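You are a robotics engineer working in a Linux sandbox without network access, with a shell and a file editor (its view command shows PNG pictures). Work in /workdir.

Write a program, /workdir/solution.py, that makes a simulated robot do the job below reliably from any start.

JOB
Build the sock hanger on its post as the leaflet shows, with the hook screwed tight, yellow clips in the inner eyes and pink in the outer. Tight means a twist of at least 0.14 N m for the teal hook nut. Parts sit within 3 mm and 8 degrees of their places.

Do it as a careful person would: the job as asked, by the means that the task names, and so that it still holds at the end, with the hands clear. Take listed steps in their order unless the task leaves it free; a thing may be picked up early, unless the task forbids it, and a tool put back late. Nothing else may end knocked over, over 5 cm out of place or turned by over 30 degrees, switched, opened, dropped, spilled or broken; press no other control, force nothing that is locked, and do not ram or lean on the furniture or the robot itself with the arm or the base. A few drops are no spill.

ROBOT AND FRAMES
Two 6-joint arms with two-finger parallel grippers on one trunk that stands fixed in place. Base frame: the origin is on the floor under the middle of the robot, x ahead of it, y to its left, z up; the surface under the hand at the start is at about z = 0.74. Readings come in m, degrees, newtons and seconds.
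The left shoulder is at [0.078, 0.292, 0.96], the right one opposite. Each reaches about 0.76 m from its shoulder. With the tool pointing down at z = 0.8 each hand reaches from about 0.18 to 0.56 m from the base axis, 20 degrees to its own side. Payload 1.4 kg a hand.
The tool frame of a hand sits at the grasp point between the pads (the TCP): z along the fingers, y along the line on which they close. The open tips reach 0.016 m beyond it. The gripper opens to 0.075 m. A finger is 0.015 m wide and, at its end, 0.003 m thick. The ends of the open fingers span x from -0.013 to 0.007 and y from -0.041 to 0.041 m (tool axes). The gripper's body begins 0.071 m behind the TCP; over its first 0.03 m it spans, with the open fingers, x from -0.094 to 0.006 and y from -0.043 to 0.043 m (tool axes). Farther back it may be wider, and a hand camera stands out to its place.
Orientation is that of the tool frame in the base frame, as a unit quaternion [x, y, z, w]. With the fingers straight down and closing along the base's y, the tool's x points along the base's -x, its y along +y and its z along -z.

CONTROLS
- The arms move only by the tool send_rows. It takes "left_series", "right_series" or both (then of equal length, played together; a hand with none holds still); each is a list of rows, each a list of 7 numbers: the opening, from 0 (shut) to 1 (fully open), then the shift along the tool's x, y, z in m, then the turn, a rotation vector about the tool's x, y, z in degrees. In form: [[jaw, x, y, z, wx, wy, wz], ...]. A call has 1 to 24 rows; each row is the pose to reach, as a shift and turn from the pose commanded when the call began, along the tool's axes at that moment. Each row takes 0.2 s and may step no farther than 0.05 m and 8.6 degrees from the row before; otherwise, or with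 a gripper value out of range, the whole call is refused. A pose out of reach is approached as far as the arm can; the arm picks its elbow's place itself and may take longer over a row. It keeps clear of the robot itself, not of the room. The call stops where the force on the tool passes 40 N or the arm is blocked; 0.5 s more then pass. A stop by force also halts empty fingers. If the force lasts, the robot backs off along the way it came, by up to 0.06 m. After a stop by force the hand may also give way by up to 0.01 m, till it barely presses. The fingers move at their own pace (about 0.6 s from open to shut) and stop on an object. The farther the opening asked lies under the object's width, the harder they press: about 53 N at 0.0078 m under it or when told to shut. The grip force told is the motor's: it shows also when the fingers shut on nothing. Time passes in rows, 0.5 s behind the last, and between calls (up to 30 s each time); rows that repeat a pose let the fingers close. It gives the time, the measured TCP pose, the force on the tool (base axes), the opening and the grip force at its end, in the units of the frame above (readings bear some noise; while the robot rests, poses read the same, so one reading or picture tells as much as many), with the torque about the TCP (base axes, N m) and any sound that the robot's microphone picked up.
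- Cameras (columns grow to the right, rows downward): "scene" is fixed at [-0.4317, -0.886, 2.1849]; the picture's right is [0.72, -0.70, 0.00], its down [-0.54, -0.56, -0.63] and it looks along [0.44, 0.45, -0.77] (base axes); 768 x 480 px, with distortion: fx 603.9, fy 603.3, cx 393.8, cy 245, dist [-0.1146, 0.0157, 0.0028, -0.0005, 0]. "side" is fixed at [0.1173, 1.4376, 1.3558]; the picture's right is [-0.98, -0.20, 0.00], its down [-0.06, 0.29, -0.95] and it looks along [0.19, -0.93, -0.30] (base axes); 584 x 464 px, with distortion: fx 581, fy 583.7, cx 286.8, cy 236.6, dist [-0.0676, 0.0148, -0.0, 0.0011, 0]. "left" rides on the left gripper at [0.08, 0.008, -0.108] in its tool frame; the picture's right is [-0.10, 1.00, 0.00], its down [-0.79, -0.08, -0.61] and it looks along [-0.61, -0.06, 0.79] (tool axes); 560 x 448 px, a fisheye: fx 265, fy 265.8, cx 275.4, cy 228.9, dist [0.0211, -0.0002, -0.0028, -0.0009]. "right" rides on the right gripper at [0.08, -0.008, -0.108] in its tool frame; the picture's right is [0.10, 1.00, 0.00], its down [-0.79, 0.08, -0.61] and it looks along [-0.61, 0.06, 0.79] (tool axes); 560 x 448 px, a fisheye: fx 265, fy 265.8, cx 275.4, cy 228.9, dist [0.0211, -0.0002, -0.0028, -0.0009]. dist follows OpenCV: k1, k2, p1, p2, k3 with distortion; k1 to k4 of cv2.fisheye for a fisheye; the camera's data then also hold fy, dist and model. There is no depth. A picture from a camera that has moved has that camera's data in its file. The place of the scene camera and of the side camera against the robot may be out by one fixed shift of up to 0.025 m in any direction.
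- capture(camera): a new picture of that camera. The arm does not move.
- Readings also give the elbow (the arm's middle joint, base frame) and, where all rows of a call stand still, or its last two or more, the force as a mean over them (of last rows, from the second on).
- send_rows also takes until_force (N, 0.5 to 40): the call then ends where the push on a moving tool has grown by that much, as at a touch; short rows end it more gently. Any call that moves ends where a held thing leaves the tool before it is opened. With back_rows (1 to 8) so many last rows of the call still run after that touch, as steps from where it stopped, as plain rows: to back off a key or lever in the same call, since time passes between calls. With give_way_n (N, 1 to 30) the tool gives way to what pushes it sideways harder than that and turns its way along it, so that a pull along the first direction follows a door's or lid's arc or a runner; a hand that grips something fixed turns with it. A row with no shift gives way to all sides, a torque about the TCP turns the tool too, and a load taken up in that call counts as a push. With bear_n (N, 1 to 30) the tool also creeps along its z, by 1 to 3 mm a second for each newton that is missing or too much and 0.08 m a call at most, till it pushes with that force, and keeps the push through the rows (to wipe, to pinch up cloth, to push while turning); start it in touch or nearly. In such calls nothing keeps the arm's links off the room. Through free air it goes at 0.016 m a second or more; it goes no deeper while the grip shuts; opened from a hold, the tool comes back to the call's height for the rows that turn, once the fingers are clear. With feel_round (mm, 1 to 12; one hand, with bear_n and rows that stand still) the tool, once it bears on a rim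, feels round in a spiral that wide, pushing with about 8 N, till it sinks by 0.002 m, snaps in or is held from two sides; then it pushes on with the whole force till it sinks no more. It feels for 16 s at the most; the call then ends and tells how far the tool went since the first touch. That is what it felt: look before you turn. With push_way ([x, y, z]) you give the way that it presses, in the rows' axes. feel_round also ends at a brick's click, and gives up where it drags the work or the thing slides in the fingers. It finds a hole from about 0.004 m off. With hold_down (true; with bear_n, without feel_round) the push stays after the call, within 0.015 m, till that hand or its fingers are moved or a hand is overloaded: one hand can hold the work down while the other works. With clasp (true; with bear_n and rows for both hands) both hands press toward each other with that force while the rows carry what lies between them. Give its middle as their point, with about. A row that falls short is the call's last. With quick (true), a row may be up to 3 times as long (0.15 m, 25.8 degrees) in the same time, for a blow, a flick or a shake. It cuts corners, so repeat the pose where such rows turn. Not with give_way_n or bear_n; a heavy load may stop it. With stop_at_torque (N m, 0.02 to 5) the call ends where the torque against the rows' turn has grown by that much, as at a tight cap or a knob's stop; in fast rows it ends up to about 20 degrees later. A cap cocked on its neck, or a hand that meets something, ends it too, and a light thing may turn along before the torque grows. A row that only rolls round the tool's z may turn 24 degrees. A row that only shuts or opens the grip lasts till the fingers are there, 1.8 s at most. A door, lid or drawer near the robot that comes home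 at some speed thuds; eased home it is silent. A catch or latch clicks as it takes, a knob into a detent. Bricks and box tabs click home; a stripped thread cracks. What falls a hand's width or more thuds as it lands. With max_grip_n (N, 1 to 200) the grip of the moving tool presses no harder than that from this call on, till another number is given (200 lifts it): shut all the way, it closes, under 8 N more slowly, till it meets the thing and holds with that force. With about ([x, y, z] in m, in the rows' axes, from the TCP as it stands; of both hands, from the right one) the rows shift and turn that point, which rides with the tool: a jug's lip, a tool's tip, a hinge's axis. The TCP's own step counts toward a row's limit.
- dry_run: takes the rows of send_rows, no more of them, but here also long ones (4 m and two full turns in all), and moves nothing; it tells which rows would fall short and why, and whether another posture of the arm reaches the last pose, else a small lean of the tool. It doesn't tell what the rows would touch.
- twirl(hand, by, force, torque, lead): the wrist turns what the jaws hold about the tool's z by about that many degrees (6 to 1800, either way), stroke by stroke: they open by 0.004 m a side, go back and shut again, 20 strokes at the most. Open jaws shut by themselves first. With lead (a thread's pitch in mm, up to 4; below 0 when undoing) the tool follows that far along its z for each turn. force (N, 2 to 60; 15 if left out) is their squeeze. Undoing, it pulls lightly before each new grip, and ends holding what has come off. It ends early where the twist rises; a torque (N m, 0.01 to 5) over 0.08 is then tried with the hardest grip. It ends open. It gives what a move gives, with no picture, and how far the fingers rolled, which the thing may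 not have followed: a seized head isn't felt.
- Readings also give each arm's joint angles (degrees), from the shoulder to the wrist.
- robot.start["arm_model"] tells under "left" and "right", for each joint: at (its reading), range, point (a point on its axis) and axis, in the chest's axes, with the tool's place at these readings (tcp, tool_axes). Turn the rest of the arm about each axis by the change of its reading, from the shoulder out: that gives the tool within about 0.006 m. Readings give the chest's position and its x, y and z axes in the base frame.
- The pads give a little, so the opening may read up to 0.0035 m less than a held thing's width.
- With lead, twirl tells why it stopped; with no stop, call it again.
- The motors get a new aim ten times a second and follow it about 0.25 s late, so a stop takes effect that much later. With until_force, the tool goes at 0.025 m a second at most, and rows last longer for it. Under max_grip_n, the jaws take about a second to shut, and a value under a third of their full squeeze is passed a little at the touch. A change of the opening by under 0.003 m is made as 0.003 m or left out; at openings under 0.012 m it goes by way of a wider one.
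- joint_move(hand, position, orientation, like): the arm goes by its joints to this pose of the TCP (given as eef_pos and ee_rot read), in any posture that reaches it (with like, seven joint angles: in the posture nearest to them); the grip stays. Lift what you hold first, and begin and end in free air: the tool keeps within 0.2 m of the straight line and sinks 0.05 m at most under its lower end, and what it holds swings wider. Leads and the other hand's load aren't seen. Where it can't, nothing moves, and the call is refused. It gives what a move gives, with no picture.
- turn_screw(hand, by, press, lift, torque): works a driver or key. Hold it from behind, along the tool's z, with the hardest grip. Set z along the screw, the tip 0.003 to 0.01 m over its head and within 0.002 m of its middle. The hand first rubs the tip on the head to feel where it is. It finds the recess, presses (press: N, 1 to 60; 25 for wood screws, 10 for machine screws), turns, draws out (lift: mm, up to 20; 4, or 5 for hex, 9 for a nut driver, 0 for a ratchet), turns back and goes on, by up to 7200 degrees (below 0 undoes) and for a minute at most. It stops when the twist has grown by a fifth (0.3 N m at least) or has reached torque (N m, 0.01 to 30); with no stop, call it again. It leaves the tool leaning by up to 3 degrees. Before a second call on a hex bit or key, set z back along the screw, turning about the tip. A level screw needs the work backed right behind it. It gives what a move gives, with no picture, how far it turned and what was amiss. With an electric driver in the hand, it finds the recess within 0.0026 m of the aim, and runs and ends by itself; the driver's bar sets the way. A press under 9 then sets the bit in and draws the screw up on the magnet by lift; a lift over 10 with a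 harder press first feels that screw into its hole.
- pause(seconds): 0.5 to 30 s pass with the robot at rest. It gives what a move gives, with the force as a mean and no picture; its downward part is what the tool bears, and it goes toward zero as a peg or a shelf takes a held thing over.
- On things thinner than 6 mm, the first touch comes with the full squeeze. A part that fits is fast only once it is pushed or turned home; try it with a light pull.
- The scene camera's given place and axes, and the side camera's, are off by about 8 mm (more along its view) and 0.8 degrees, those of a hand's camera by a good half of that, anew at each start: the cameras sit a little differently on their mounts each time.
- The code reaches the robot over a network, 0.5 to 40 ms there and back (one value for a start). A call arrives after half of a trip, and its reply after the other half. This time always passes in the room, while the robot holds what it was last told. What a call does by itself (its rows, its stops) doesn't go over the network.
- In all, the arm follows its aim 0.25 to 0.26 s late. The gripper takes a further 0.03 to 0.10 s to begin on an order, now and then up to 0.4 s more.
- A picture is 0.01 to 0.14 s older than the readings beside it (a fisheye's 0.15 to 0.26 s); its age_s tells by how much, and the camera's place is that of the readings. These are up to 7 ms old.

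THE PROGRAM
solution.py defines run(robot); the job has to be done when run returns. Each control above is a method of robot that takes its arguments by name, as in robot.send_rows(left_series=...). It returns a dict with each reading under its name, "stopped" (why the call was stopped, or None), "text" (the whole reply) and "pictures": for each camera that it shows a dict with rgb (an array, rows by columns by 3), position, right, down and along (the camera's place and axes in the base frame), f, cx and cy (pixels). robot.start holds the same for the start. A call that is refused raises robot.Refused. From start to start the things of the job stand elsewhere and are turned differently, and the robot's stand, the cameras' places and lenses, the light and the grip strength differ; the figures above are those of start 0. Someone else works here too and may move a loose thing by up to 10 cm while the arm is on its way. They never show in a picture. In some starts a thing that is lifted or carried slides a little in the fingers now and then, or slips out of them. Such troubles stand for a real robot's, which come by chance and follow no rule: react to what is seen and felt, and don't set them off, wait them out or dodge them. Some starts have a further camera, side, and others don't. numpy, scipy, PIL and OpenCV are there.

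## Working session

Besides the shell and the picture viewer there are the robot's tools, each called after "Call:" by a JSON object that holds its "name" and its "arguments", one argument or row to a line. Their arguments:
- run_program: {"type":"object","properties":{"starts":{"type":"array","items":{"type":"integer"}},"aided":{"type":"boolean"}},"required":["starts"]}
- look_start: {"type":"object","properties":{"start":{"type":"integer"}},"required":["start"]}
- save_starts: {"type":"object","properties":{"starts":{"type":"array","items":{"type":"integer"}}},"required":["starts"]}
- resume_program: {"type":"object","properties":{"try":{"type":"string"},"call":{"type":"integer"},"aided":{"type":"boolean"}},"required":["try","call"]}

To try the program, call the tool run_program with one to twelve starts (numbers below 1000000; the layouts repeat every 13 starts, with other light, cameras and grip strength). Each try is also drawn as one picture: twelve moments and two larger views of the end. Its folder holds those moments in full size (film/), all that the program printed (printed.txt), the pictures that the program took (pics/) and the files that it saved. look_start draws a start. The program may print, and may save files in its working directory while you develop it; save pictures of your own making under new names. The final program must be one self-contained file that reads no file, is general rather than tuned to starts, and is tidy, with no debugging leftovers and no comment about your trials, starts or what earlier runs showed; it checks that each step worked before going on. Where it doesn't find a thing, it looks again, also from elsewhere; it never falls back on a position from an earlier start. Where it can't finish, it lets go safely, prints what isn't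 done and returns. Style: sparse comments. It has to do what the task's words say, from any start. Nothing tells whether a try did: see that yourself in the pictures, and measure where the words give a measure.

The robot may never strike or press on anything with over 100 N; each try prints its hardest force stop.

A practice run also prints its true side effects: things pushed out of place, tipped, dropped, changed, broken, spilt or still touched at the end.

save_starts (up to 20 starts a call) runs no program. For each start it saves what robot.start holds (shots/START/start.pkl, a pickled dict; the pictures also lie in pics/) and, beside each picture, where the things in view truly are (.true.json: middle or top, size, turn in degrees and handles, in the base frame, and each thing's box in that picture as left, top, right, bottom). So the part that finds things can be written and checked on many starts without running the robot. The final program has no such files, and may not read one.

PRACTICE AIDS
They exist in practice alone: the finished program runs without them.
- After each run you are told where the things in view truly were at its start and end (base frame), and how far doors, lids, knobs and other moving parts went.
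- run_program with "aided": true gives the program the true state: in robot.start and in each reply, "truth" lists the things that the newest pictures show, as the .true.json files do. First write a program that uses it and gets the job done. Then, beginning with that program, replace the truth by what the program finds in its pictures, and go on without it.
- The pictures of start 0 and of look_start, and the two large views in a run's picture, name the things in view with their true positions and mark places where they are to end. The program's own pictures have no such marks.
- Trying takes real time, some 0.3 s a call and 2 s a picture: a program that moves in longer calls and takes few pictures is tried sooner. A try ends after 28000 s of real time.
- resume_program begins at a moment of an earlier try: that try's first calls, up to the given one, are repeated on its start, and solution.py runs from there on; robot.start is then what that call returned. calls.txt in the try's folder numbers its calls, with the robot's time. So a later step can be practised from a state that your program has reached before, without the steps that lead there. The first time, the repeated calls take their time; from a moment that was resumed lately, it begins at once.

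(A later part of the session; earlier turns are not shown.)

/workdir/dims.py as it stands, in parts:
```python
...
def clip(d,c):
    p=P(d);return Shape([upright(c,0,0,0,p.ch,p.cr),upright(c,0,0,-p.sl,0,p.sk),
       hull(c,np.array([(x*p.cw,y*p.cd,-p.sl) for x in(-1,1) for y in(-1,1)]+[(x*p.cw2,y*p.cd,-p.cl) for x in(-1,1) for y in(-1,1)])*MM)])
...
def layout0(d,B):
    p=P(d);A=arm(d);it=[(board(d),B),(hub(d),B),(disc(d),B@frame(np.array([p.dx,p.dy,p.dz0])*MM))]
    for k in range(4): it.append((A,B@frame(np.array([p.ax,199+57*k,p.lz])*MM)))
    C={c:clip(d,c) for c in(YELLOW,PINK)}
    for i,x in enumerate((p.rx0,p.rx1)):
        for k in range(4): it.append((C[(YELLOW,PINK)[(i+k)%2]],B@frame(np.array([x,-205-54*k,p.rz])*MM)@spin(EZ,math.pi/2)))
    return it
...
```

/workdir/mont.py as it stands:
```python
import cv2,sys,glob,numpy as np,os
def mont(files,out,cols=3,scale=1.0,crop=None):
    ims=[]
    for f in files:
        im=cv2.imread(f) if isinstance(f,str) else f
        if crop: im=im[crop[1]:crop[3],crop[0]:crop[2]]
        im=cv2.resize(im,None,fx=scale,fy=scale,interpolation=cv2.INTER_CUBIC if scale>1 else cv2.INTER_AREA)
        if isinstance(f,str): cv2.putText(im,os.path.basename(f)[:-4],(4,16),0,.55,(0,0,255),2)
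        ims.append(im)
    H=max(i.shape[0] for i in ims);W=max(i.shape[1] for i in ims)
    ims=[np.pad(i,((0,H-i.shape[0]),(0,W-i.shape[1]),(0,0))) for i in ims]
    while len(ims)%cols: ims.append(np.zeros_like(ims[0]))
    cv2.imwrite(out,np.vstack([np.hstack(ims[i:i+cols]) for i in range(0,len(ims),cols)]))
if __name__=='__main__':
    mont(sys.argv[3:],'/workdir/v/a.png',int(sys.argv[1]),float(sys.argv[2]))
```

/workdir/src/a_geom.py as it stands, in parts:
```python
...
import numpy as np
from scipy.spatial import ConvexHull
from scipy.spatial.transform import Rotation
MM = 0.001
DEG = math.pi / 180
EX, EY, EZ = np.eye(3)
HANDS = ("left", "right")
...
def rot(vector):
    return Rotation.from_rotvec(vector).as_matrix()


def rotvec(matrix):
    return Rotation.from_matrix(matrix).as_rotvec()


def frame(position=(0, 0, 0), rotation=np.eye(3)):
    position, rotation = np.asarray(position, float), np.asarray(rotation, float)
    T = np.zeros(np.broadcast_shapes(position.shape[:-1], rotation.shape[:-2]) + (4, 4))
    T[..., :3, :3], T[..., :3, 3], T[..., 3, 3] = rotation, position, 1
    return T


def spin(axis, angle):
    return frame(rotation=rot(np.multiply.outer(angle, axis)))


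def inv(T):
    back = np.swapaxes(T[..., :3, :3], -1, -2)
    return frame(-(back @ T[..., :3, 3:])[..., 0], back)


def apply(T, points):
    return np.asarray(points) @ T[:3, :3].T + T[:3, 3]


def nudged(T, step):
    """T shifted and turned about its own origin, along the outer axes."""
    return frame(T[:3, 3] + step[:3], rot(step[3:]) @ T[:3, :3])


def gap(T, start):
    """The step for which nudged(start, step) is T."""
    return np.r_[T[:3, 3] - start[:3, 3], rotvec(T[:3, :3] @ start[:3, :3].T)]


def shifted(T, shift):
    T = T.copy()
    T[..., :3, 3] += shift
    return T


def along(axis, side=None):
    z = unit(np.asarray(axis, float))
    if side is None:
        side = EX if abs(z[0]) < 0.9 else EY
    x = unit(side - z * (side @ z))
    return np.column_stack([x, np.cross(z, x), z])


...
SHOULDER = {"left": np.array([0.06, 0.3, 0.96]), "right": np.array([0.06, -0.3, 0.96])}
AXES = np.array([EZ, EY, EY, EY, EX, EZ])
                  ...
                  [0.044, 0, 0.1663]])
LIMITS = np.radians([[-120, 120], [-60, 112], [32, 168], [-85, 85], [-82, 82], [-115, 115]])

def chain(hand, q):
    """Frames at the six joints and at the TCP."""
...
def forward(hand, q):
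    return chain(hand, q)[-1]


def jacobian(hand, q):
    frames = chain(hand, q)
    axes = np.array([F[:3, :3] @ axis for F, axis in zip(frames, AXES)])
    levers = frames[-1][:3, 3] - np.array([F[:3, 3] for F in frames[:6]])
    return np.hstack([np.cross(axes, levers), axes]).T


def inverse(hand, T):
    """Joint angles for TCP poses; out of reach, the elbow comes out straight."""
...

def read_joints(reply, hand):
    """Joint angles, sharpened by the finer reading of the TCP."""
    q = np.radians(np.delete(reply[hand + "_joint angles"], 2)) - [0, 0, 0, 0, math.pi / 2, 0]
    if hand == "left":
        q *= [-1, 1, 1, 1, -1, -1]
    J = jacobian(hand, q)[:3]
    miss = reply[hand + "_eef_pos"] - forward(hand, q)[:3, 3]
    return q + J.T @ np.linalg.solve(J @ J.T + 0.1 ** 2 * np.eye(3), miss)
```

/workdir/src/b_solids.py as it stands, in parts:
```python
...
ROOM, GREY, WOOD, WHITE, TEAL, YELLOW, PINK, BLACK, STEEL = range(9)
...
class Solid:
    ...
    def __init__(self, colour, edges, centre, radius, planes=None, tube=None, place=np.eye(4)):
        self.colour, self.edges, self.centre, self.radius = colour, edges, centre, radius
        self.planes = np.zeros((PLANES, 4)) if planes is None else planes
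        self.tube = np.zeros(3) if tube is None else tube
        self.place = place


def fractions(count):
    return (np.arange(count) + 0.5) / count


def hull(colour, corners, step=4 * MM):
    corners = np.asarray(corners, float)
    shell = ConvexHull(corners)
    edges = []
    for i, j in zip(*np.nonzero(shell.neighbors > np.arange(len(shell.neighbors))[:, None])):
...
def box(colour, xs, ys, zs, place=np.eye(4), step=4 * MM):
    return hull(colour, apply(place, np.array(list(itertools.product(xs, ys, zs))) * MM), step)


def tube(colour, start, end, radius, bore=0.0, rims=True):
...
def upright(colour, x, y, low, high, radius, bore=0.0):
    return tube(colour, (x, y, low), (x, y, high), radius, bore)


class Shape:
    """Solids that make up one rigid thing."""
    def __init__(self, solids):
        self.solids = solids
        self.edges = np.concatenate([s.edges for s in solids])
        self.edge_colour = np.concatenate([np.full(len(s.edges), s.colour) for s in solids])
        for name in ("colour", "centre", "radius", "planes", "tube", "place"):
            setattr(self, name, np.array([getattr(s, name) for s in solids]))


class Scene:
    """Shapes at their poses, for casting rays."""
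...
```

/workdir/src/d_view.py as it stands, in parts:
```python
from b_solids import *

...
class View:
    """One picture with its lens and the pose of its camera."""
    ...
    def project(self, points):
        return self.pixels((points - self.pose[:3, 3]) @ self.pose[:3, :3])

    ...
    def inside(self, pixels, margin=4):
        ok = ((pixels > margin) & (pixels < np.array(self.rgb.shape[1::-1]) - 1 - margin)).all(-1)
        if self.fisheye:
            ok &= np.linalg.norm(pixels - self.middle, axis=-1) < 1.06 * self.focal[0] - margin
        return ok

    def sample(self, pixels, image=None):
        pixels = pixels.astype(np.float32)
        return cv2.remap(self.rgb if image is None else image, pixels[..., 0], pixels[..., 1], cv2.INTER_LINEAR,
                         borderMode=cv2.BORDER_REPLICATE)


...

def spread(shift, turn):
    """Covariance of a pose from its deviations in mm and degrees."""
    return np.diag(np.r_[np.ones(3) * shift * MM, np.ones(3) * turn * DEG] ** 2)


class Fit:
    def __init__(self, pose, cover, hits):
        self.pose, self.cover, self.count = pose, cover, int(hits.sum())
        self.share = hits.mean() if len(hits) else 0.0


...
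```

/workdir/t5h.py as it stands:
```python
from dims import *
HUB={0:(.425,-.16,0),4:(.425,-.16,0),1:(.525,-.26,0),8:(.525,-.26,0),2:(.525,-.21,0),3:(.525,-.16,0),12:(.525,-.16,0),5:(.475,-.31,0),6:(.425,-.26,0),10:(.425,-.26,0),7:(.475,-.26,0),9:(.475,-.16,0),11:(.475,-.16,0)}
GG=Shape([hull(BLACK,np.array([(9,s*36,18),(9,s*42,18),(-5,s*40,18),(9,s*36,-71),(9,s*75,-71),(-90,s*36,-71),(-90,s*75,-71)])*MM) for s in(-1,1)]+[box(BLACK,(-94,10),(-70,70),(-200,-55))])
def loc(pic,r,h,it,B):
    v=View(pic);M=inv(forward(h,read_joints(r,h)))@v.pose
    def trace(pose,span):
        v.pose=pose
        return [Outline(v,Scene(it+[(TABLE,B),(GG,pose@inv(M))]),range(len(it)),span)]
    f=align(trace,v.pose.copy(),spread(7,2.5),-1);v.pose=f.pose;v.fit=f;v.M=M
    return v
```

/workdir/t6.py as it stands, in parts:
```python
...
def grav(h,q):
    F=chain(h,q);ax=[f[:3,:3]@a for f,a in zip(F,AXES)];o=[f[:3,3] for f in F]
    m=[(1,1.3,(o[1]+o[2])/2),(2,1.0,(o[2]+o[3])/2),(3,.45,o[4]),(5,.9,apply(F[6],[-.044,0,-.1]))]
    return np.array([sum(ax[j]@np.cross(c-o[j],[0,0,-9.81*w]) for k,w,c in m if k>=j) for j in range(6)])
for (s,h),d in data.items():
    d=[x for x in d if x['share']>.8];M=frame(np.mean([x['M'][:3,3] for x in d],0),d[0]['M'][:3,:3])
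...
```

```bash
cd /workdir; cat > t10.py <<'E'
import sys; sys.path.insert(0,'/workdir/src')
from a_geom import *
import pickle
np.set_printoptions(precision=2,suppress=True,linewidth=190,formatter={'float':lambda x:'%5.2f'%x})
L=pickle.load(open(f'runs/008_start10/log.pkl','rb'))
print('tag  dcmd | moved | lag | tau')
for l in L[1:17]+L[39:47]+L[53:60]:
    tau=-jacobian('right',l['q']).T@np.r_[l['r']['right_contact_force'],l['r']['right_torque']]
    print(l['tag'][:2],(l['cs'][-1]-l['q0'])/DEG,(l['q']-l['q0'])/DEG,(l['cs'][-1]-l['q'])/DEG,tau,l['r']['t'])
E
python3 t10.py
```

```text
tag  dcmd | moved | lag | tau
st [-1.00  1.60  0.60  0.75 -1.30 -0.55] [-0.89  0.88  0.21  0.46 -0.90 -0.40] [-0.11  0.72  0.39  0.29 -0.40 -0.15] [-0.20 -0.29 -0.86 -0.63  0.06 -0.11] 5.1
st [-0.25  0.85 -1.30 -1.05  1.30  0.55] [-0.15  0.36 -0.82 -0.40  0.72  0.29] [-0.10  0.49 -0.48 -0.65  0.58  0.26] [-0.61 -0.88 -2.17 -1.54  0.26 -0.11] 5.8
st [ 0.25 -1.00 -1.30  0.70 -0.60 -0.55] [ 0.13 -0.09 -0.50  0.19 -0.21 -0.10] [ 0.12 -0.91 -0.80  0.51 -0.39 -0.45] [ 0.01 -0.41  0.07  0.33 -0.01 -0.02] 6.5
st [ 0.25 -0.90  0.70 -0.85 -0.55  1.15] [ 0.10 -0.32  0.40 -0.59 -0.10  0.70] [ 0.15 -0.58  0.30 -0.26 -0.45  0.45] [ 0.27  0.29  1.25  0.95 -0.16  0.11] 7.2
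st [ 1.00  0.90 -0.90  0.70 -0.60  1.15] [ 0.75  0.06 -0.00  0.33 -0.02  0.81] [ 0.25  0.84 -0.90  0.37 -0.58  0.34] [ 0.07 -0.44 -1.03 -0.72 -0.04 -0.05] 7.9
st [-0.40  1.20 -0.60 -1.05 -0.90  1.15] [-0.33  0.52 -0.00 -0.72 -0.29  0.90] [-0.07  0.68 -0.60 -0.33 -0.61  0.25] [-0.31 -0.87 -2.13 -1.50  0.04 -0.05] 8.7
st [-0.30 -0.85  0.70  1.05  0.90 -1.15] [-0.08 -0.14  0.66  0.32  0.39 -0.80] [-0.22 -0.71  0.04  0.73  0.51 -0.35] [-0.13  0.66  1.52  1.03  0.05  0.05] 9.4
st [-0.40  1.00  0.90 -0.85 -1.30  0.75] [-0.14  0.12  0.61 -0.54 -0.69  0.69] [-0.26  0.88  0.29 -0.31 -0.61  0.06] [-0.08  0.24  0.11 -0.03 -0.05 -0.02] 10.2
st [-0.60 -1.20  1.30  0.70 -0.70  1.15] [-0.56 -0.10  0.82  0.42 -0.28  0.59] [-0.04 -1.10  0.48  0.28 -0.42  0.56] [ 0.08  0.42  1.19  0.90 -0.12  0.08] 10.9
st [-0.60 -1.60 -1.30 -1.45 -0.60  0.55] [-0.29 -1.02 -0.09 -1.34 -0.05  0.41] [-0.31 -0.58 -1.21 -0.11 -0.55  0.14] [-0.32 -0.75 -0.83 -0.37  0.11 -0.03] 11.6
st [ 0.30 -1.20  0.70 -1.45  1.30  0.45] [ 0.20 -0.33  0.13 -1.15  0.84 -0.01] [ 0.10 -0.87  0.57 -0.30  0.46  0.46] [-0.02  0.38  1.31  1.00  0.05  0.07] 12.3
st [-1.00 -1.60  1.30  0.70  0.55  0.55] [-0.77 -0.67  0.79  0.27  0.09  0.30] [-0.23 -0.93  0.51  0.43  0.46  0.25] [-0.35  0.01  0.33  0.34  0.15 -0.05] 13.0
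st [-1.00  0.85  0.70 -1.05  0.70  1.15] [-0.73  0.06  0.09 -0.68  0.27  0.71] [-0.27  0.79  0.61 -0.37  0.43  0.44] [ 0.04  0.49  0.32 -0.03  0.03  0.02] 13.7
st [ 0.30  0.90 -0.90  1.05 -1.30  0.45] [ 0.25  0.29 -0.37  0.64 -0.78  0.20] [ 0.05  0.61 -0.53  0.41 -0.52  0.25] [ 0.11  0.04  0.21  0.16 -0.06  0.06] 14.4
st [ 0.40  0.85 -0.55 -0.75  0.90  0.45] [ 0.09  0.39 -0.25 -0.05  0.40  0.30] [ 0.31  0.46 -0.30 -0.70  0.50  0.15] [ 0.23 -0.28 -0.89 -0.67 -0.07  0.01] 15.2
st [-0.40  0.85  0.90 -0.75  0.70 -0.55] [-0.33  0.11  0.13 -0.28  0.07 -0.29] [-0.07  0.74  0.77 -0.47  0.63 -0.26] [-0.26  0.33  0.34  0.10  0.12 -0.02] 15.9
sl [ 0.34  0.67  0.76 -0.45  0.68  0.46] [ 0.09 -0.08  0.27  0.06  0.20 -0.00] [ 0.25  0.75  0.49 -0.50  0.48  0.46] [ 0.42  0.60  0.61  0.19 -0.13  0.07] 39.1
sl [-0.26  1.06  0.69 -0.86  0.55  0.40] [-0.58  0.52  0.19 -0.32 -0.11  0.00] [ 0.32  0.54  0.50 -0.54  0.66  0.40] [-0.08 -0.18 -0.57 -0.46  0.06 -0.06] 41.1
sl [ 0.50  0.47  0.41 -0.21  0.18  0.90] [ 0.30 -0.16  0.12  0.06 -0.30  0.70] [ 0.20  0.63  0.29 -0.27  0.48  0.20] [-0.25  0.16 -0.01 -0.12  0.12 -0.01] 43.0
sl [ 0.30  0.31  0.45 -0.38  0.87 -0.23] [-0.12 -0.22 -0.20  0.25  0.11 -0.61] [ 0.42  0.53  0.65 -0.63  0.76  0.37] [ 0.03  0.60  0.55  0.13  0.03  0.02] 44.9
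sl [ 0.53  0.89  0.38 -0.43  0.60  0.27] [ 0.32  0.03 -0.10 -0.05 -0.01 -0.00] [ 0.21  0.85  0.47 -0.38  0.61  0.27] [-0.18  0.37  0.26  0.01  0.05  0.04] 46.8
sl [ 0.23  0.89  0.58 -0.68  0.83  0.09] [ 0.08  0.11  0.00 -0.10  0.31 -0.50] [ 0.16  0.78  0.57 -0.58  0.52  0.59] [-0.01  0.62  0.34 -0.04  0.03  0.04] 48.7
sl [-0.06  0.70  0.35 -0.40  0.39  1.12] [-0.33 -0.08  0.07 -0.14 -0.09  0.59] [ 0.27  0.79  0.28 -0.26  0.47  0.53] [ 0.22  1.00  0.88  0.18 -0.04  0.06] 50.6
sl [ 0.29  0.65  0.62 -0.76  1.10  0.21] [ 0.00 -0.26  0.41 -0.72  0.40 -0.30] [ 0.29  0.92  0.21 -0.04  0.70  0.51] [ 0.39  0.43  0.23 -0.12 -0.17  0.03] 52.5
di [ 0.73 -0.56 -0.58  0.22 -0.25 -0.57] [ 0.54 -0.46 -0.49  0.38 -0.22 -0.60] [ 0.19 -0.10 -0.08 -0.16 -0.04  0.03] [ 0.16  0.44  1.19  0.84 -0.12  0.04] 66.5
di [-0.40 -0.51  0.80 -0.04 -0.25  0.23] [-0.40 -0.35  0.86  0.29 -0.10  0.20] [ 0.00 -0.16 -0.06 -0.34 -0.15  0.03] [-0.22 -0.19 -0.75 -0.60  0.04 -0.08] 69.1
di [-0.14  0.42 -1.03 -0.67  0.03  0.18] [ 0.02  0.57 -0.87 -0.31  0.09  0.30] [-0.16 -0.15 -0.17 -0.36 -0.06 -0.12] [-0.49 -0.72 -1.53 -0.99  0.21 -0.08] 71.7
di [ 0.37  0.40  0.26  0.20 -0.52  0.34] [ 0.10  0.61  0.23  0.38 -0.60  0.11] [ 0.27 -0.22  0.03 -0.19  0.08  0.24] [-0.35 -0.34 -0.59 -0.32  0.11 -0.05] 74.2
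di [-0.12 -0.48  0.66 -1.29  0.72 -0.46] [-0.18 -0.18  0.16 -0.76  0.73 -0.51] [ 0.06 -0.30  0.50 -0.53 -0.01  0.06] [-0.65  0.10  0.17  0.08  0.25 -0.07] 76.7
di [ 0.31 -1.02 -0.33  0.46  0.13  0.53] [ 0.26 -0.82 -0.13  0.68  0.28  0.40] [ 0.05 -0.20 -0.20 -0.22 -0.15  0.12] [-0.08 -0.15  0.63  0.65  0.09  0.03] 79.3
di [-0.50  0.10  0.35 -0.31 -1.07  0.43] [-0.50  0.22  0.22  0.10 -1.00  0.50] [-0.00 -0.11  0.13 -0.41 -0.07 -0.07] [ 0.25 -0.43 -0.71 -0.41 -0.11  0.00] 81.8
```

```bash
cd /workdir
python3 - <<'E'
s=open('src/a_geom.py').read()
s=s.replace('''def spin(axis, angle):
    return frame(rotation=rot(np.multiply.outer(angle, axis)))
''','''def skew(v):
    return np.array([[0, -v[2], v[1]], [v[2], 0, -v[0]], [-v[1], v[0], 0]])


def spin(axis, angle):
    angle, K = np.asarray(angle, float)[..., None, None], skew(axis)
    return frame(rotation=np.eye(3) + np.sin(angle) * K + (1 - np.cos(angle)) * (K @ K))
''')
s=s.replace('''    return np.asarray(points) @ T[:3, :3].T + T[:3, 3]
''','''    """Points moved by one pose, or by each of many."""
    shift = T[..., :3, 3]
    return np.asarray(points) @ np.swapaxes(T[..., :3, :3], -1, -2) + (shift if T.ndim == 2 else shift[..., None, :])
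''')
s=s.replace('''    return frame(T[:3, 3] + step[:3], rot(step[3:]) @ T[:3, :3])
''','''    return frame(T[..., :3, 3] + step[..., :3], rot(step[..., 3:]) @ T[..., :3, :3])
''')
s=s.replace('''def shifted(T, shift):
    T = T.copy()
    T[..., :3, 3] += shift
    return T
''','''def shifted(T, shift):
    return frame(T[..., :3, 3] + shift, T[..., :3, :3])


def lever(offset):
    """Turns a step about one point into the same step about a point that far from it."""
    return np.block([[np.eye(3), -skew(offset)], [np.zeros((3, 3)), np.eye(3)]])


def spread(shift, turn):
    """Covariance of a pose from its deviations in mm and degrees."""
    return np.diag(np.r_[np.ones(3) * shift * MM, np.ones(3) * turn * DEG] ** 2)
''')
s=s.replace('''def read_joints(''','''def weight_torques(hand, q):
    frames = chain(hand, q)
    origins = [F[:3, 3] for F in frames]
    masses = [(1, 1.3, (origins[1] + origins[2]) / 2), (2, 1.0, (origins[2] + origins[3]) / 2),
              (3, 0.45, origins[4]), (5, 0.9, apply(frames[6], [-0.044, 0, -0.1]))]
    moments = [sum(mass * (centre - origins[j]) for link, mass, centre in masses if link >= j) for j in range(6)]
    return np.array([frames[j][:3, :3] @ AXES[j] @ skew(9.81 * EZ) @ moments[j] for j in range(6)])


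def read_joints(''')
open('src/a_geom.py','w').write(s)
s=open('src/d_view.py').read()
a=s.index('def spread(');b=s.index('class Fit')
open('src/d_view.py','w').write(s[:a]+s[b:])
E
python3 - <<'E'
import sys;sys.path.insert(0,'/workdir/src')
from a_geom import *
q=np.radians([10,30,90,40,5,20]);print(weight_torques('right',q))
exec(open('/workdir/t6.py').read().split("for (s,h)")[0].replace("from dims import *",""));print(grav('right',q))
import pickle
st=pickle.load(open('/workdir/shots/3/start.pkl','rb'));print([[j['range'] for j in st['arm_model'][h]['joints']] if 'joints' in st['arm_model'][h] else st['arm_model'][h] for h in HANDS])
import json;print({k:round(v,2) for k,v in json.load(open('/workdir/finger2.json')).items()})
E
cat > t11.py <<'E'
from t5h import *
import pickle
from mont import mont
ims=[]
for s in (1,4,5,6,9,12):
    L=pickle.load(open(f'runs/006_start{s}/log.pkl','rb'));B=frame(HUB[s]);it=layout0(D,B)
    l=[l for l in L if l['tag']=='leaflet'][0];v=loc(l['pics']['right'],l['r'],'right',it,B)
    y,x=np.meshgrid(np.arange(700,-600,-2.),np.arange(600,-300,-2.))
    P=apply(B,np.stack([x,y,0*x+740],-1)*MM);px=v.project(P);im=(v.sample(px)*v.inside(px)[...,None])[...,::-1].astype(np.uint8).copy()
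    for a in range(-200,600,100): cv2.line(im,(0,(600-a)//2),(650,(600-a)//2),(0,0,255) if a==0 else (200,120,0),1)
    for a in range(-500,700,100): cv2.line(im,((700-a)//2,0),((700-a)//2,450),(0,0,255) if a==0 else (200,120,0),1)
    ims.append(im)
mont(ims,'v/a.png',3,.9)
E
python3 t11.py
```

```text
[ 0.00000000e+00  8.81452543e+00  4.92976543e+00  5.34630230e-01
 -4.79409759e-02  1.49466033e-17]
[ 0.    8.81  4.93  0.53 -0.05  0.  ]
[{'at': [22.54, 1.72, 0.0, 92.49, 85.12, 89.41, 22.38], 'range': [[-148.0, 173.0], [-88.0, 118.0], [0.0, 0.0], [2.0, 175.0], [-88.0, 88.0], [2.0, 178.0], [-118.0, 118.0]], 'point': [[0.06, 0.3, -0.0409], [0.0785, 0.2923, 0.0], [0.0785, 0.2923, 0.0], [0.0858, 0.2893, 0.2639], [0.3155, 0.1939, 0.3058], [0.3528, 0.1785, 0.2322], [0.3166, 0.1931, 0.1965]], 'axis': [[0.0, 0.0, -1.0], [0.3834, 0.9236, 0.0], [0.0, 0.0, 0.0], [0.3834, 0.9236, 0.0], [0.3834, 0.9236, 0.0], [0.9235, -0.3833, 0.0118], [-0.0069, 0.014, 0.9999]], 'slides': [False, False, False, False, False, False, False], 'tcp': [0.2735, 0.1914, 0.0652], 'tool_axes': [[-1.0, 0.0028, -0.007], [0.0029, 0.9999, -0.014], [0.0069, -0.014, -0.9999]]}, {'at': [-26.05, 6.28, 0.0, 88.83, 85.46, 90.95, -25.99], 'range': [[-148.0, 173.0], [-88.0, 118.0], [0.0, 0.0], [2.0, 175.0], [-88.0, 88.0], [2.0, 178.0], [-118.0, 118.0]], 'point': [[0.06, -0.3, -0.0409], [0.078, -0.3088, 0.0], [0.078, -0.3088, 0.0], [0.1039, -0.3214, 0.2624], [0.328, -0.4309, 0.3003], [0.3628, -0.448, 0.226], [0.3267, -0.431, 0.1911]], 'axis': [[0.0, 0.0, 1.0], [0.4391, 0.8984, 0.0], [0.0, 0.0, 0.0], [0.4391, 0.8984, 0.0], [0.4391, 0.8984, 0.0], [-0.8984, 0.4391, 0.01], [-0.0162, -0.0105, -0.9998]], 'slides': [False, False, False, False, False, False, False], 'tcp': [0.2806, -0.4323, 0.0608], 'tool_axes': [[-0.9999, 0.001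, 0.0162], [0.0008, 0.9999, -0.0105], [-0.0162, -0.0105, -0.9998]]}]
{'xb': 7, 'xc': 7.65, 'g0': 0.25, 'g': 3.4, 'gx': 0, 'ztip': 16, 't0': 2.77, 'h0': 0.06, 't1': 4.25, 'h1': -0.33, 't2': 5.96, 'h2': -0.07, 't3': 7.42, 'h3': 0.46, 't4': 12.16, 'h4': 1.83, 't5': 16.7, 'h5': 1.05, 't6': 20.8, 'h6': 0.0, 't7': 25.35, 'h7': 2.7, 'x0': -3.91, 'x1': -9.35, 'x2': -18.68, 'x3': -26.34, 'x4': -40.38, 'x5': -67.05, 'x6': -90.0, 'x7': -90.0}
```

View /workdir/v/a.png

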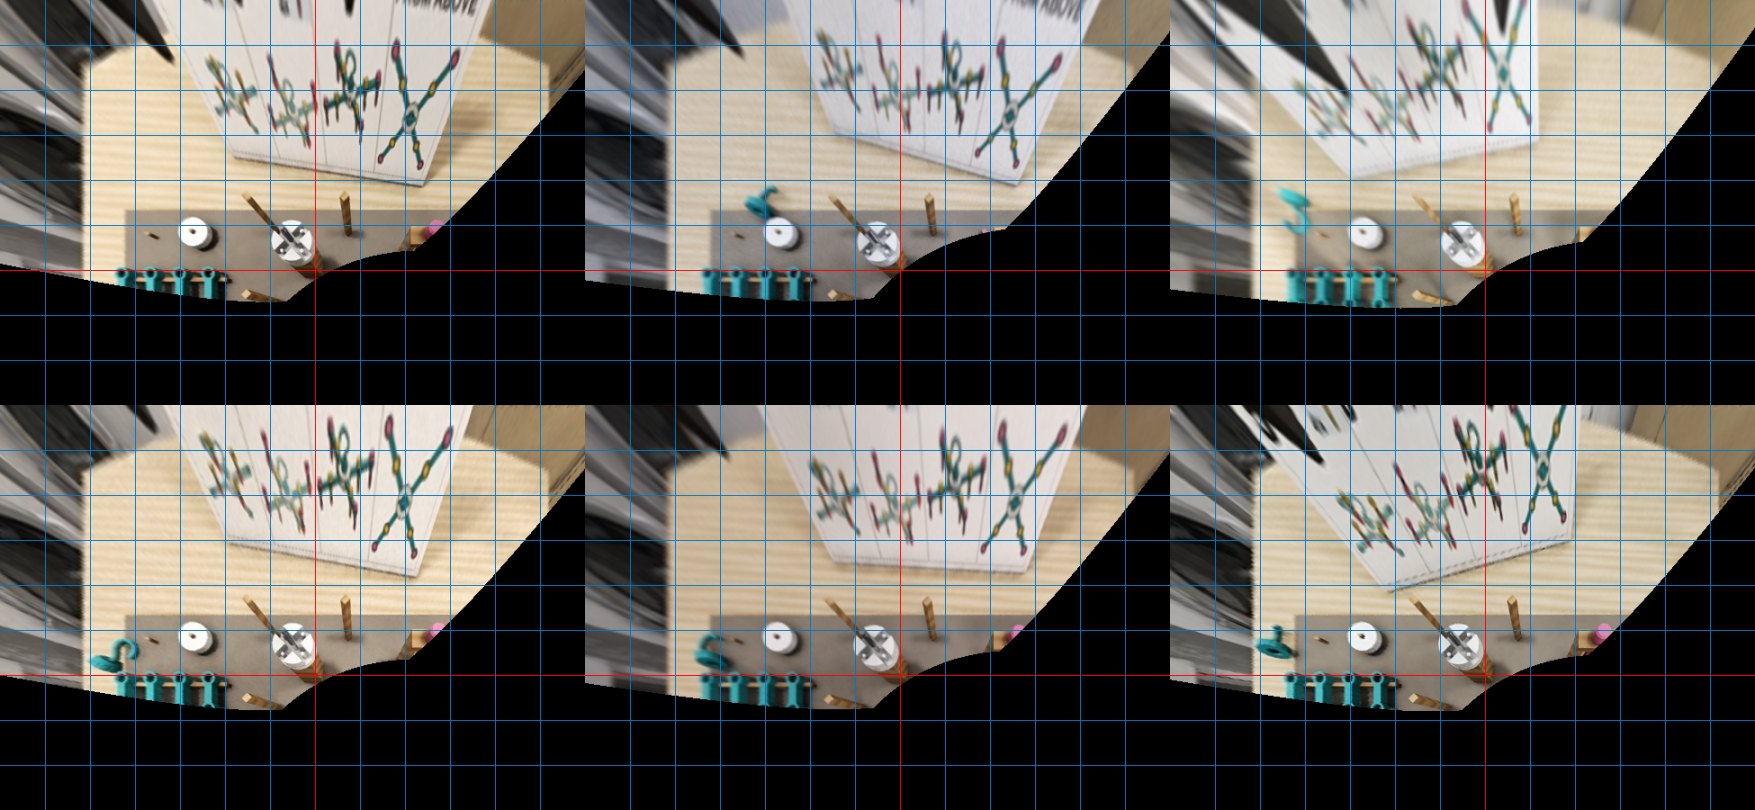

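```bash
cd /workdir; python3 - <<'E'
s=open('src/b_solids.py').read()
s=s.replace('''        self.tube = np.zeros(3) if tube is None else tube
        self.place = place
''','''        self.tube = np.zeros(3) if tube is None else tube
        self.place = place

    def distance(self, points):
        if not self.tube[0]:
            return (points @ self.planes[:, :3].T + self.planes[:, 3]).max(1)
        local = apply(inv(self.place), points)
        radius = np.hypot(local[:, 0], local[:, 1])
        out = np.maximum(radius - self.tube[0], self.tube[1] - radius if self.tube[1] else -1)
        up = abs(local[:, 2]) - self.tube[2]
        return np.where((out > 0) & (up > 0), np.hypot(out, up), np.maximum(out, up))
''')
s=s.replace('''            setattr(self, name, np.array([getattr(s, name) for s in solids]))

''','''            setattr(self, name, np.array([getattr(s, name) for s in solids]))
        self.bounds = np.array([[s.edges[:, 0].min(0), s.edges[:, 0].max(0)] for s in solids])

''',1)
open('src/b_solids.py','w').write(s)
E
cat > src/c_models.py <<'E'
from b_solids import *


# ---------------------------------------------------------------- the kit, in mm from the floor under the hub

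TABLE_TOP, MAT_TOP, DECK = 740, 749, 817
SLOTS = np.radians([45, -45, 135, -135])
RACKS, RACK_HOLES = (-95, 15), (-205, -259, -313, -367)
PEG, INNER_EYE, OUTER_EYE = 20.5, 54.5, 114.5
ARM_THICK, DISC_THICK = 10, 8


def board_shape():
    solids = [box(WOOD, (-170, 130), (-410, 410), (TABLE_TOP, MAT_TOP - 0.4), step=9 * MM),
              box(GREY, (-165, 125), (-405, 405), (MAT_TOP - 0.5, MAT_TOP), step=9 * MM),
              box(WOOD, (-20, 20), (-20, 20), (MAT_TOP, 811)),
              upright(WOOD, 65, 335, MAT_TOP, 760, 3.5), upright(WOOD, 65, 235, MAT_TOP, 765, 3.5)]
    solids += [box(WOOD, (99, 111), (-5, 5), (MAT_TOP, DECK), spin(EZ, angle)) for angle in SLOTS]
    solids += [box(WOOD, (x - 4, x + 4), (175, 395), (MAT_TOP, 759), step=6 * MM) for x in (-118, -28)]
    for x in RACKS:
        solids.append(box(WOOD, (x - 14, x + 14), (-397, -175), (DECK - 8, DECK), step=6 * MM))
        solids += [box(WOOD, (x - 14, x + 14), (y, y + 10), (MAT_TOP, DECK - 8)) for y in (-397, -185)]
    return Shape(solids)


def hub_shape():
    solids = [upright(WHITE, 0, 0, 811, DECK, 29), upright(STEEL, 0, 0, DECK, 847, 4)]
    wall = [(7.6, 7.6)] + [(29 * math.cos(a), 29 * math.sin(a)) for a in np.linspace(15.2, 74.8, 7) * DEG]
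    wall = np.array([(x, y, z) for x, y in wall for z in (DECK, 826)]) * MM
    return Shape(solids + [hull(WHITE, apply(spin(EZ, angle), wall)) for angle in SLOTS])


def arm_shape():
    """The origin lies under the root hole, x runs to the eyes."""
    wide, high = (-7, 7), (0, ARM_THICK)
    return Shape([box(TEAL, (-7.5, -3.3), wide, high), upright(TEAL, 0, 0, *high, 5, 3.3),
                  box(TEAL, (-3.3, 3.3), (3.3, 7), high), box(TEAL, (-3.3, 3.3), (-7, -3.3), high),
                  box(TEAL, (3.3, INNER_EYE - 8.6), wide, high), upright(TEAL, INNER_EYE, 0, *high, 13, 8.6),
                  box(TEAL, (INNER_EYE + 8.6, OUTER_EYE - 8.6), wide, high), upright(TEAL, OUTER_EYE, 0, *high, 13, 8.6)])


def clip_shape(colour):
    """The origin lies under the head."""
    peg = [(x * wide, y * 4.3, z) for wide, z in ((6.2, -10), (4, -60)) for x in (-1, 1) for y in (-1, 1)]
    return Shape([upright(colour, 0, 0, 0, 13.5, 10.8), upright(colour, 0, 0, -10, 0, 8.2), hull(colour, np.array(peg) * MM)])


def nut_shape(body=13.7, high=19, cap=12.5, top=22, neck=31, middle=56.5, ring=21.3, wire=3.3, first=215, last=-20):
    """The origin lies under the bore, the hook opens toward x."""
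    bend = [(ring * math.cos(a), 0, middle + ring * math.sin(a)) for a in np.linspace(first, last, 13) * DEG]
    path = [(0, 0, top), (0, 0, neck)] + bend
    return Shape([upright(TEAL, 0, 0, 0, high, body), upright(TEAL, 0, 0, high, top, cap)]
                 + [tube(TEAL, a, b, wire, rims=b is path[-1]) for a, b in zip(path, path[1:])])


# Cross-sections of a finger: z, x of its front edge, y of its pad at that edge and at the back, y of its outer face.
FINGER = np.array([(16, -3.9, 0.3, 0.25, 2.8), (8, -9.4, -0.1, 0.25, 4.25), (-2, -18.7, 0.2, 0.4, 5.95),
                   (-11, -26.3, 0.7, 0.9, 7.4), (-23, -40.4, 2.1, 1.6, 12.15), (-34, -67, 1.3, 2.3, 16.7),
                   (-44, -90, 0.3, 2.9, 20.8), (-56, -90, 3, 3.6, 25.35)])


def finger_shape(side):
    cuts = [[(front, side * pad, z), (front, side * (pad + 2), z), (7.15 - z / 110, side * heel, z),
             (7.15 - z / 110, side * outer, z)] for z, front, pad, heel, outer in FINGER]
    return Shape([hull(BLACK, np.array(a + b) * MM, 2 * MM) for a, b in zip(cuts, cuts[1:])])


BOARD, HUB = board_shape(), hub_shape()
TABLE = Shape([box(WOOD, (-230, 420), (-510, 510), (700, TABLE_TOP), step=1)])
FIXED = [(BOARD, np.eye(4)), (HUB, np.eye(4)), (TABLE, np.eye(4))]
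FINGERS = {side: finger_shape(side) for side in (1, -1)}
PALM = Shape([box(BLACK, (-94, 11), (-70, 70), (-200, -53), step=1)])


def gripper_items(tool, width):
    return [(shape, tool @ frame(side * width / 2 * EY)) for side, shape in FINGERS.items()] + [(PALM, tool)]
E
cat > src/e_arm.py <<'E'
from d_view import *


# ---------------------------------------------------------------- one arm

OPENING = 0.075
FRICTION_LAG = np.radians([0.2, 0.78, 0.52, 0.5, 0.5, 0.35])


class Calibration:
    """Kalman filter for how the tool truly lies against the board, given the joint readings.

    The state holds the shoulder's pose, the joints' offsets, sag and play, and what is left over near the last look.
    """

    LEFT_OVER = spread(0.7, 0.15)

    def __init__(self, hand, board):
        self.hand, self.shoulder = hand, inv(board) @ frame(SHOULDER[hand])
        self.state = np.r_[np.zeros(12), np.radians([0, 0, 0.3, 0.45, 1, 0, -0.2, -0.05, 0, -0.05, 0, -0.03]), np.zeros(6)]
        self.cover = block_diag(spread(20, (1, 1, 3)), np.diag(np.radians(
            [1, 2, 3, 3, 3, 3, 0.01, 0.15, 0.2, 0.4, 0.7, 0.01, 0.12, 0.06, 0.06, 0.1, 0.12, 0.12]) ** 2), self.LEFT_OVER)

    def base(self):
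        return nudged(self.shoulder, self.state[:6]) @ frame(-SHOULDER[self.hand])

    def true_joints(self, q, way):
        q = q + self.state[6:12]
        return q + self.state[12:18] * weight_torques(self.hand, q) + self.state[18:24] * way

    def tool(self, q, way):
        return nudged(self.base() @ forward(self.hand, self.true_joints(q, way)), self.state[24:])

    def rough_joints(self, tools):
        return inverse(self.hand, inv(self.base()) @ tools) - self.state[6:12] - self.state[12:18] * [0, 8, 5, 0.5, 0, 0]

    def joints(self, tool, way):
        true = inverse(self.hand, inv(self.base()) @ nudged(tool, -self.state[24:]))
        q = true - self.state[6:12]
        for _ in range(2):
            q = q + true - self.true_joints(q, way)
        return q

    def slopes(self, q, way, point):
        tip, base = self.tool(q, way)[:3, 3], self.base()
        J = np.kron(np.eye(2), base[:3, :3]) @ jacobian(self.hand, self.true_joints(q, way))
        load = weight_torques(self.hand, q + self.state[6:12])
        return lever(point - tip) @ np.hstack([lever(tip - apply(base, SHOULDER[self.hand])), J, J * load, J * way, np.eye(6)])

    def moved(self, angle):
        kept = np.r_[np.ones(24), np.full(6, math.exp(-angle / 0.5) * 0.97)]
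        self.state *= kept
        self.cover *= np.outer(kept, kept)
        self.cover[24:, 24:] += (1 - kept[-1] ** 2) * self.LEFT_OVER

    def correct(self, H, step, posterior):
        prior = H @ self.cover @ H.T
        gain = self.cover @ H.T @ np.linalg.inv(prior)
        self.state += gain @ step
        self.cover -= gain @ (prior - posterior) @ gain.T


class Arm:
    def __init__(self, robot, hand):
        self.robot, self.hand = robot, hand
        self.q = read_joints(robot.start, hand)
        self.aim, self.way, self.lag = self.q.copy(), np.zeros(6), FRICTION_LAG.copy()
        self.doubt = np.tile(np.diag(np.radians([0.4, 0.08]) ** 2), (6, 1, 1))
        self.reply, self.jaw, self.width = robot.start, 1.0, robot.start[hand + "_width"]
        self.mount = inv(forward(hand, self.q)) @ View(robot.start["pictures"][hand]).pose
        self.calibration = Calibration(hand, np.eye(4))
        self.held, self.hold = None, None

    @property
    def tool(self):
        return self.calibration.tool(self.q, self.way)

    def reading(self, name):
        return np.array(self.reply[f"{self.hand}_{name}"])

    def note(self, reply):
        q = read_joints(reply, self.hand)
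        if abs(q - self.q).max() > 0.05 * DEG:
            self.calibration.moved(np.linalg.norm(q - self.q))
        self.reply, self.q, self.width = reply, q, reply[self.hand + "_width"]

    def picture(self):
        reply = self.robot.capture(camera=self.hand)
        self.note(reply)
        view = View(reply["pictures"][self.hand])
        view.pose, view.mount, view.width = self.tool @ self.mount, self.mount, self.width
        return view

    def send(self, aims, **options):
        """Play commanded joint angles as rows; False if the call was stopped."""
        poses = inv(forward(self.hand, self.aim)) @ forward(self.hand, np.array(aims))
        rows = np.column_stack([np.full(len(poses), self.jaw), poses[:, :3, 3], rotvec(poses[:, :3, :3]) / DEG])
        self.note(self.robot.send_rows(**{self.hand + "_series": rows.tolist()}, **options))
        self.aim = np.array(aims[-1])
        if self.reply["stopped"] or {"bear_n", "give_way_n"} & set(options):
            self.aim = self.q.copy()
            self.doubt[:, 0, 0] = (0.6 * DEG) ** 2
        return not self.reply["stopped"]

    def follow(self, path, free=True, **options):
        """Run through joint readings, leading each joint by its friction."""
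        start, aims, last, way = self.q, [self.aim], self.q, np.zeros(6)
        for q in path:
            moving = abs(q - last) > 0.06 * DEG
            way, last = np.where(moving, np.sign(q - last), way), np.where(moving, q, last)
            aim = q + self.lag * way
            step = gap(forward(self.hand, aim), forward(self.hand, aims[-1]))
            count = 1 + int(max(np.linalg.norm(step[:3]) / 0.046, np.linalg.norm(step[3:]) / (8 * DEG)))
            aims += list(np.linspace(aims[-1], aim, count + 1)[1:])
        self.way = np.where(way == 0, self.way, way)
        if not all(self.send(aims[i:i + 24], **options) for i in range(1, len(aims), 24)):
            return False
        if free:
            self.learn_lag(way * (abs(self.q - start) > 0.15 * DEG), np.linalg.norm(self.q - start))
        return True

    def learn_lag(self, way, travel):
        """Small Kalman filters for each joint's lag and for the error in its commanded angle."""
        self.doubt += np.diag(np.radians([0.04, 0.01]) ** 2 + np.radians([0.4, 0.08]) ** 2 * min(travel, 1))
        for j in np.nonzero(way)[0]:
            H = np.array([1, -way[j]])
            gain = self.doubt[j] @ H / (H @ self.doubt[j] @ H + (0.16 * DEG) ** 2)
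            step = gain * np.clip(self.q[j] - self.aim[j] + self.lag[j] * way[j], -DEG, DEG)
            self.aim[j] += step[0]
            self.lag[j] = np.clip(self.lag[j] + step[1], 0.5 * FRICTION_LAG[j], 1.5 * FRICTION_LAG[j])
            self.doubt[j] -= np.outer(gain, H @ self.doubt[j])

    def sweep(self, goal, pace=1.0):
        """Go to joint readings on a straight line among the joints."""
        poses = forward(self.hand, np.linspace(self.q, goal, 9))
        steps = np.array([gap(b, a) for a, b in zip(poses, poses[1:])])
        length = np.maximum(np.linalg.norm(steps[:, :3], axis=1) / 0.04, np.linalg.norm(steps[:, 3:], axis=1) / (7.5 * DEG))
        count = 1 + int(8 * length.max() / pace)
        shares = np.interp(np.arange(1, count + 3), [0, 1, count + 1, count + 2], [0, 0.3, count - 0.3, count]) / count
        return self.follow(self.q + shares[:, None] * (goal - self.q))

    def glide(self, goal, pace=15 * MM, free=True, **options):
        """Take the tool straight to a pose, slowing down at the end."""
        start = self.tool
        step = gap(goal, start)
        length = max(np.linalg.norm(step[:3]), np.linalg.norm(step[3:]) * 0.15, 1e-6)
        left = [0.0]
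        while left[-1] + min(pace, 1.2 * MM + 0.8 * left[-1]) < length:
            left.append(left[-1] + min(pace, 1.2 * MM + 0.8 * left[-1]))
        change = self.calibration.joints(goal, self.way) - self.calibration.joints(nudged(goal, -step * 0.2), self.way)
        way = np.where(abs(change) > 0.012 * DEG, np.sign(change), self.way)
        path = [self.calibration.joints(nudged(goal, -step * rest / length), way) for rest in left[::-1]]
        return self.follow(path, free, **options)

    def set_jaw(self, width, **options):
        self.jaw = float(np.clip(width / OPENING, 0, 1))
        self.send([self.aim], **options)
E
sed -i 's/^from scipy.spatial import ConvexHull/from scipy.linalg import block_diag\nfrom scipy.spatial import ConvexHull/' src/a_geom.py
sed -i 's/^from b_solids import \*/from c_models import */' src/d_view.py
python3 - <<'E'
s=open('/workdir/src/a_geom.py').read()
s=s.replace("LIMITS = np.radians([[-120, 120], [-60, 112], [32, 168], [-85, 85], [-82, 82], [-115, 115]])","LIMITS = np.radians([[-110, 110], [-60, 115], [30, 170], [-86, 86], [-80, 80], [-116, 116]])")
open('/workdir/src/a_geom.py','w').write(s)
E
cat > t12.py <<'E'
import sys; sys.path.insert(0,'/workdir/src')
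from e_arm import *
import pickle,glob,time
from t5h import HUB as HUBS
from mont import mont
np.set_printoptions(precision=2,suppress=True,linewidth=170)
def warmth(rgb):
    return (rgb[...,0]-rgb[...,2])/(rgb.sum(-1)+30)
def find_board(view):
    x,y=np.meshgrid(np.arange(-215,180,30),np.arange(-465,466,30))
    spots=np.column_stack([x.ravel(),y.ravel(),np.full(x.size,MAT_TOP)])*MM
    wood=(abs(spots[:,0]+.02)>.145)|(abs(spots[:,1])>.405)
    image=cv2.GaussianBlur(np.clip(warmth(view.rgb),-.05,.25),(0,0),3)
    image[view.rgb.max(-1)<35]=np.nan
    return spots,wood,image
for f in sorted(glob.glob('shots/*/start.pkl'))[:0]: pass
E
echo ok
```

```text
ok
```

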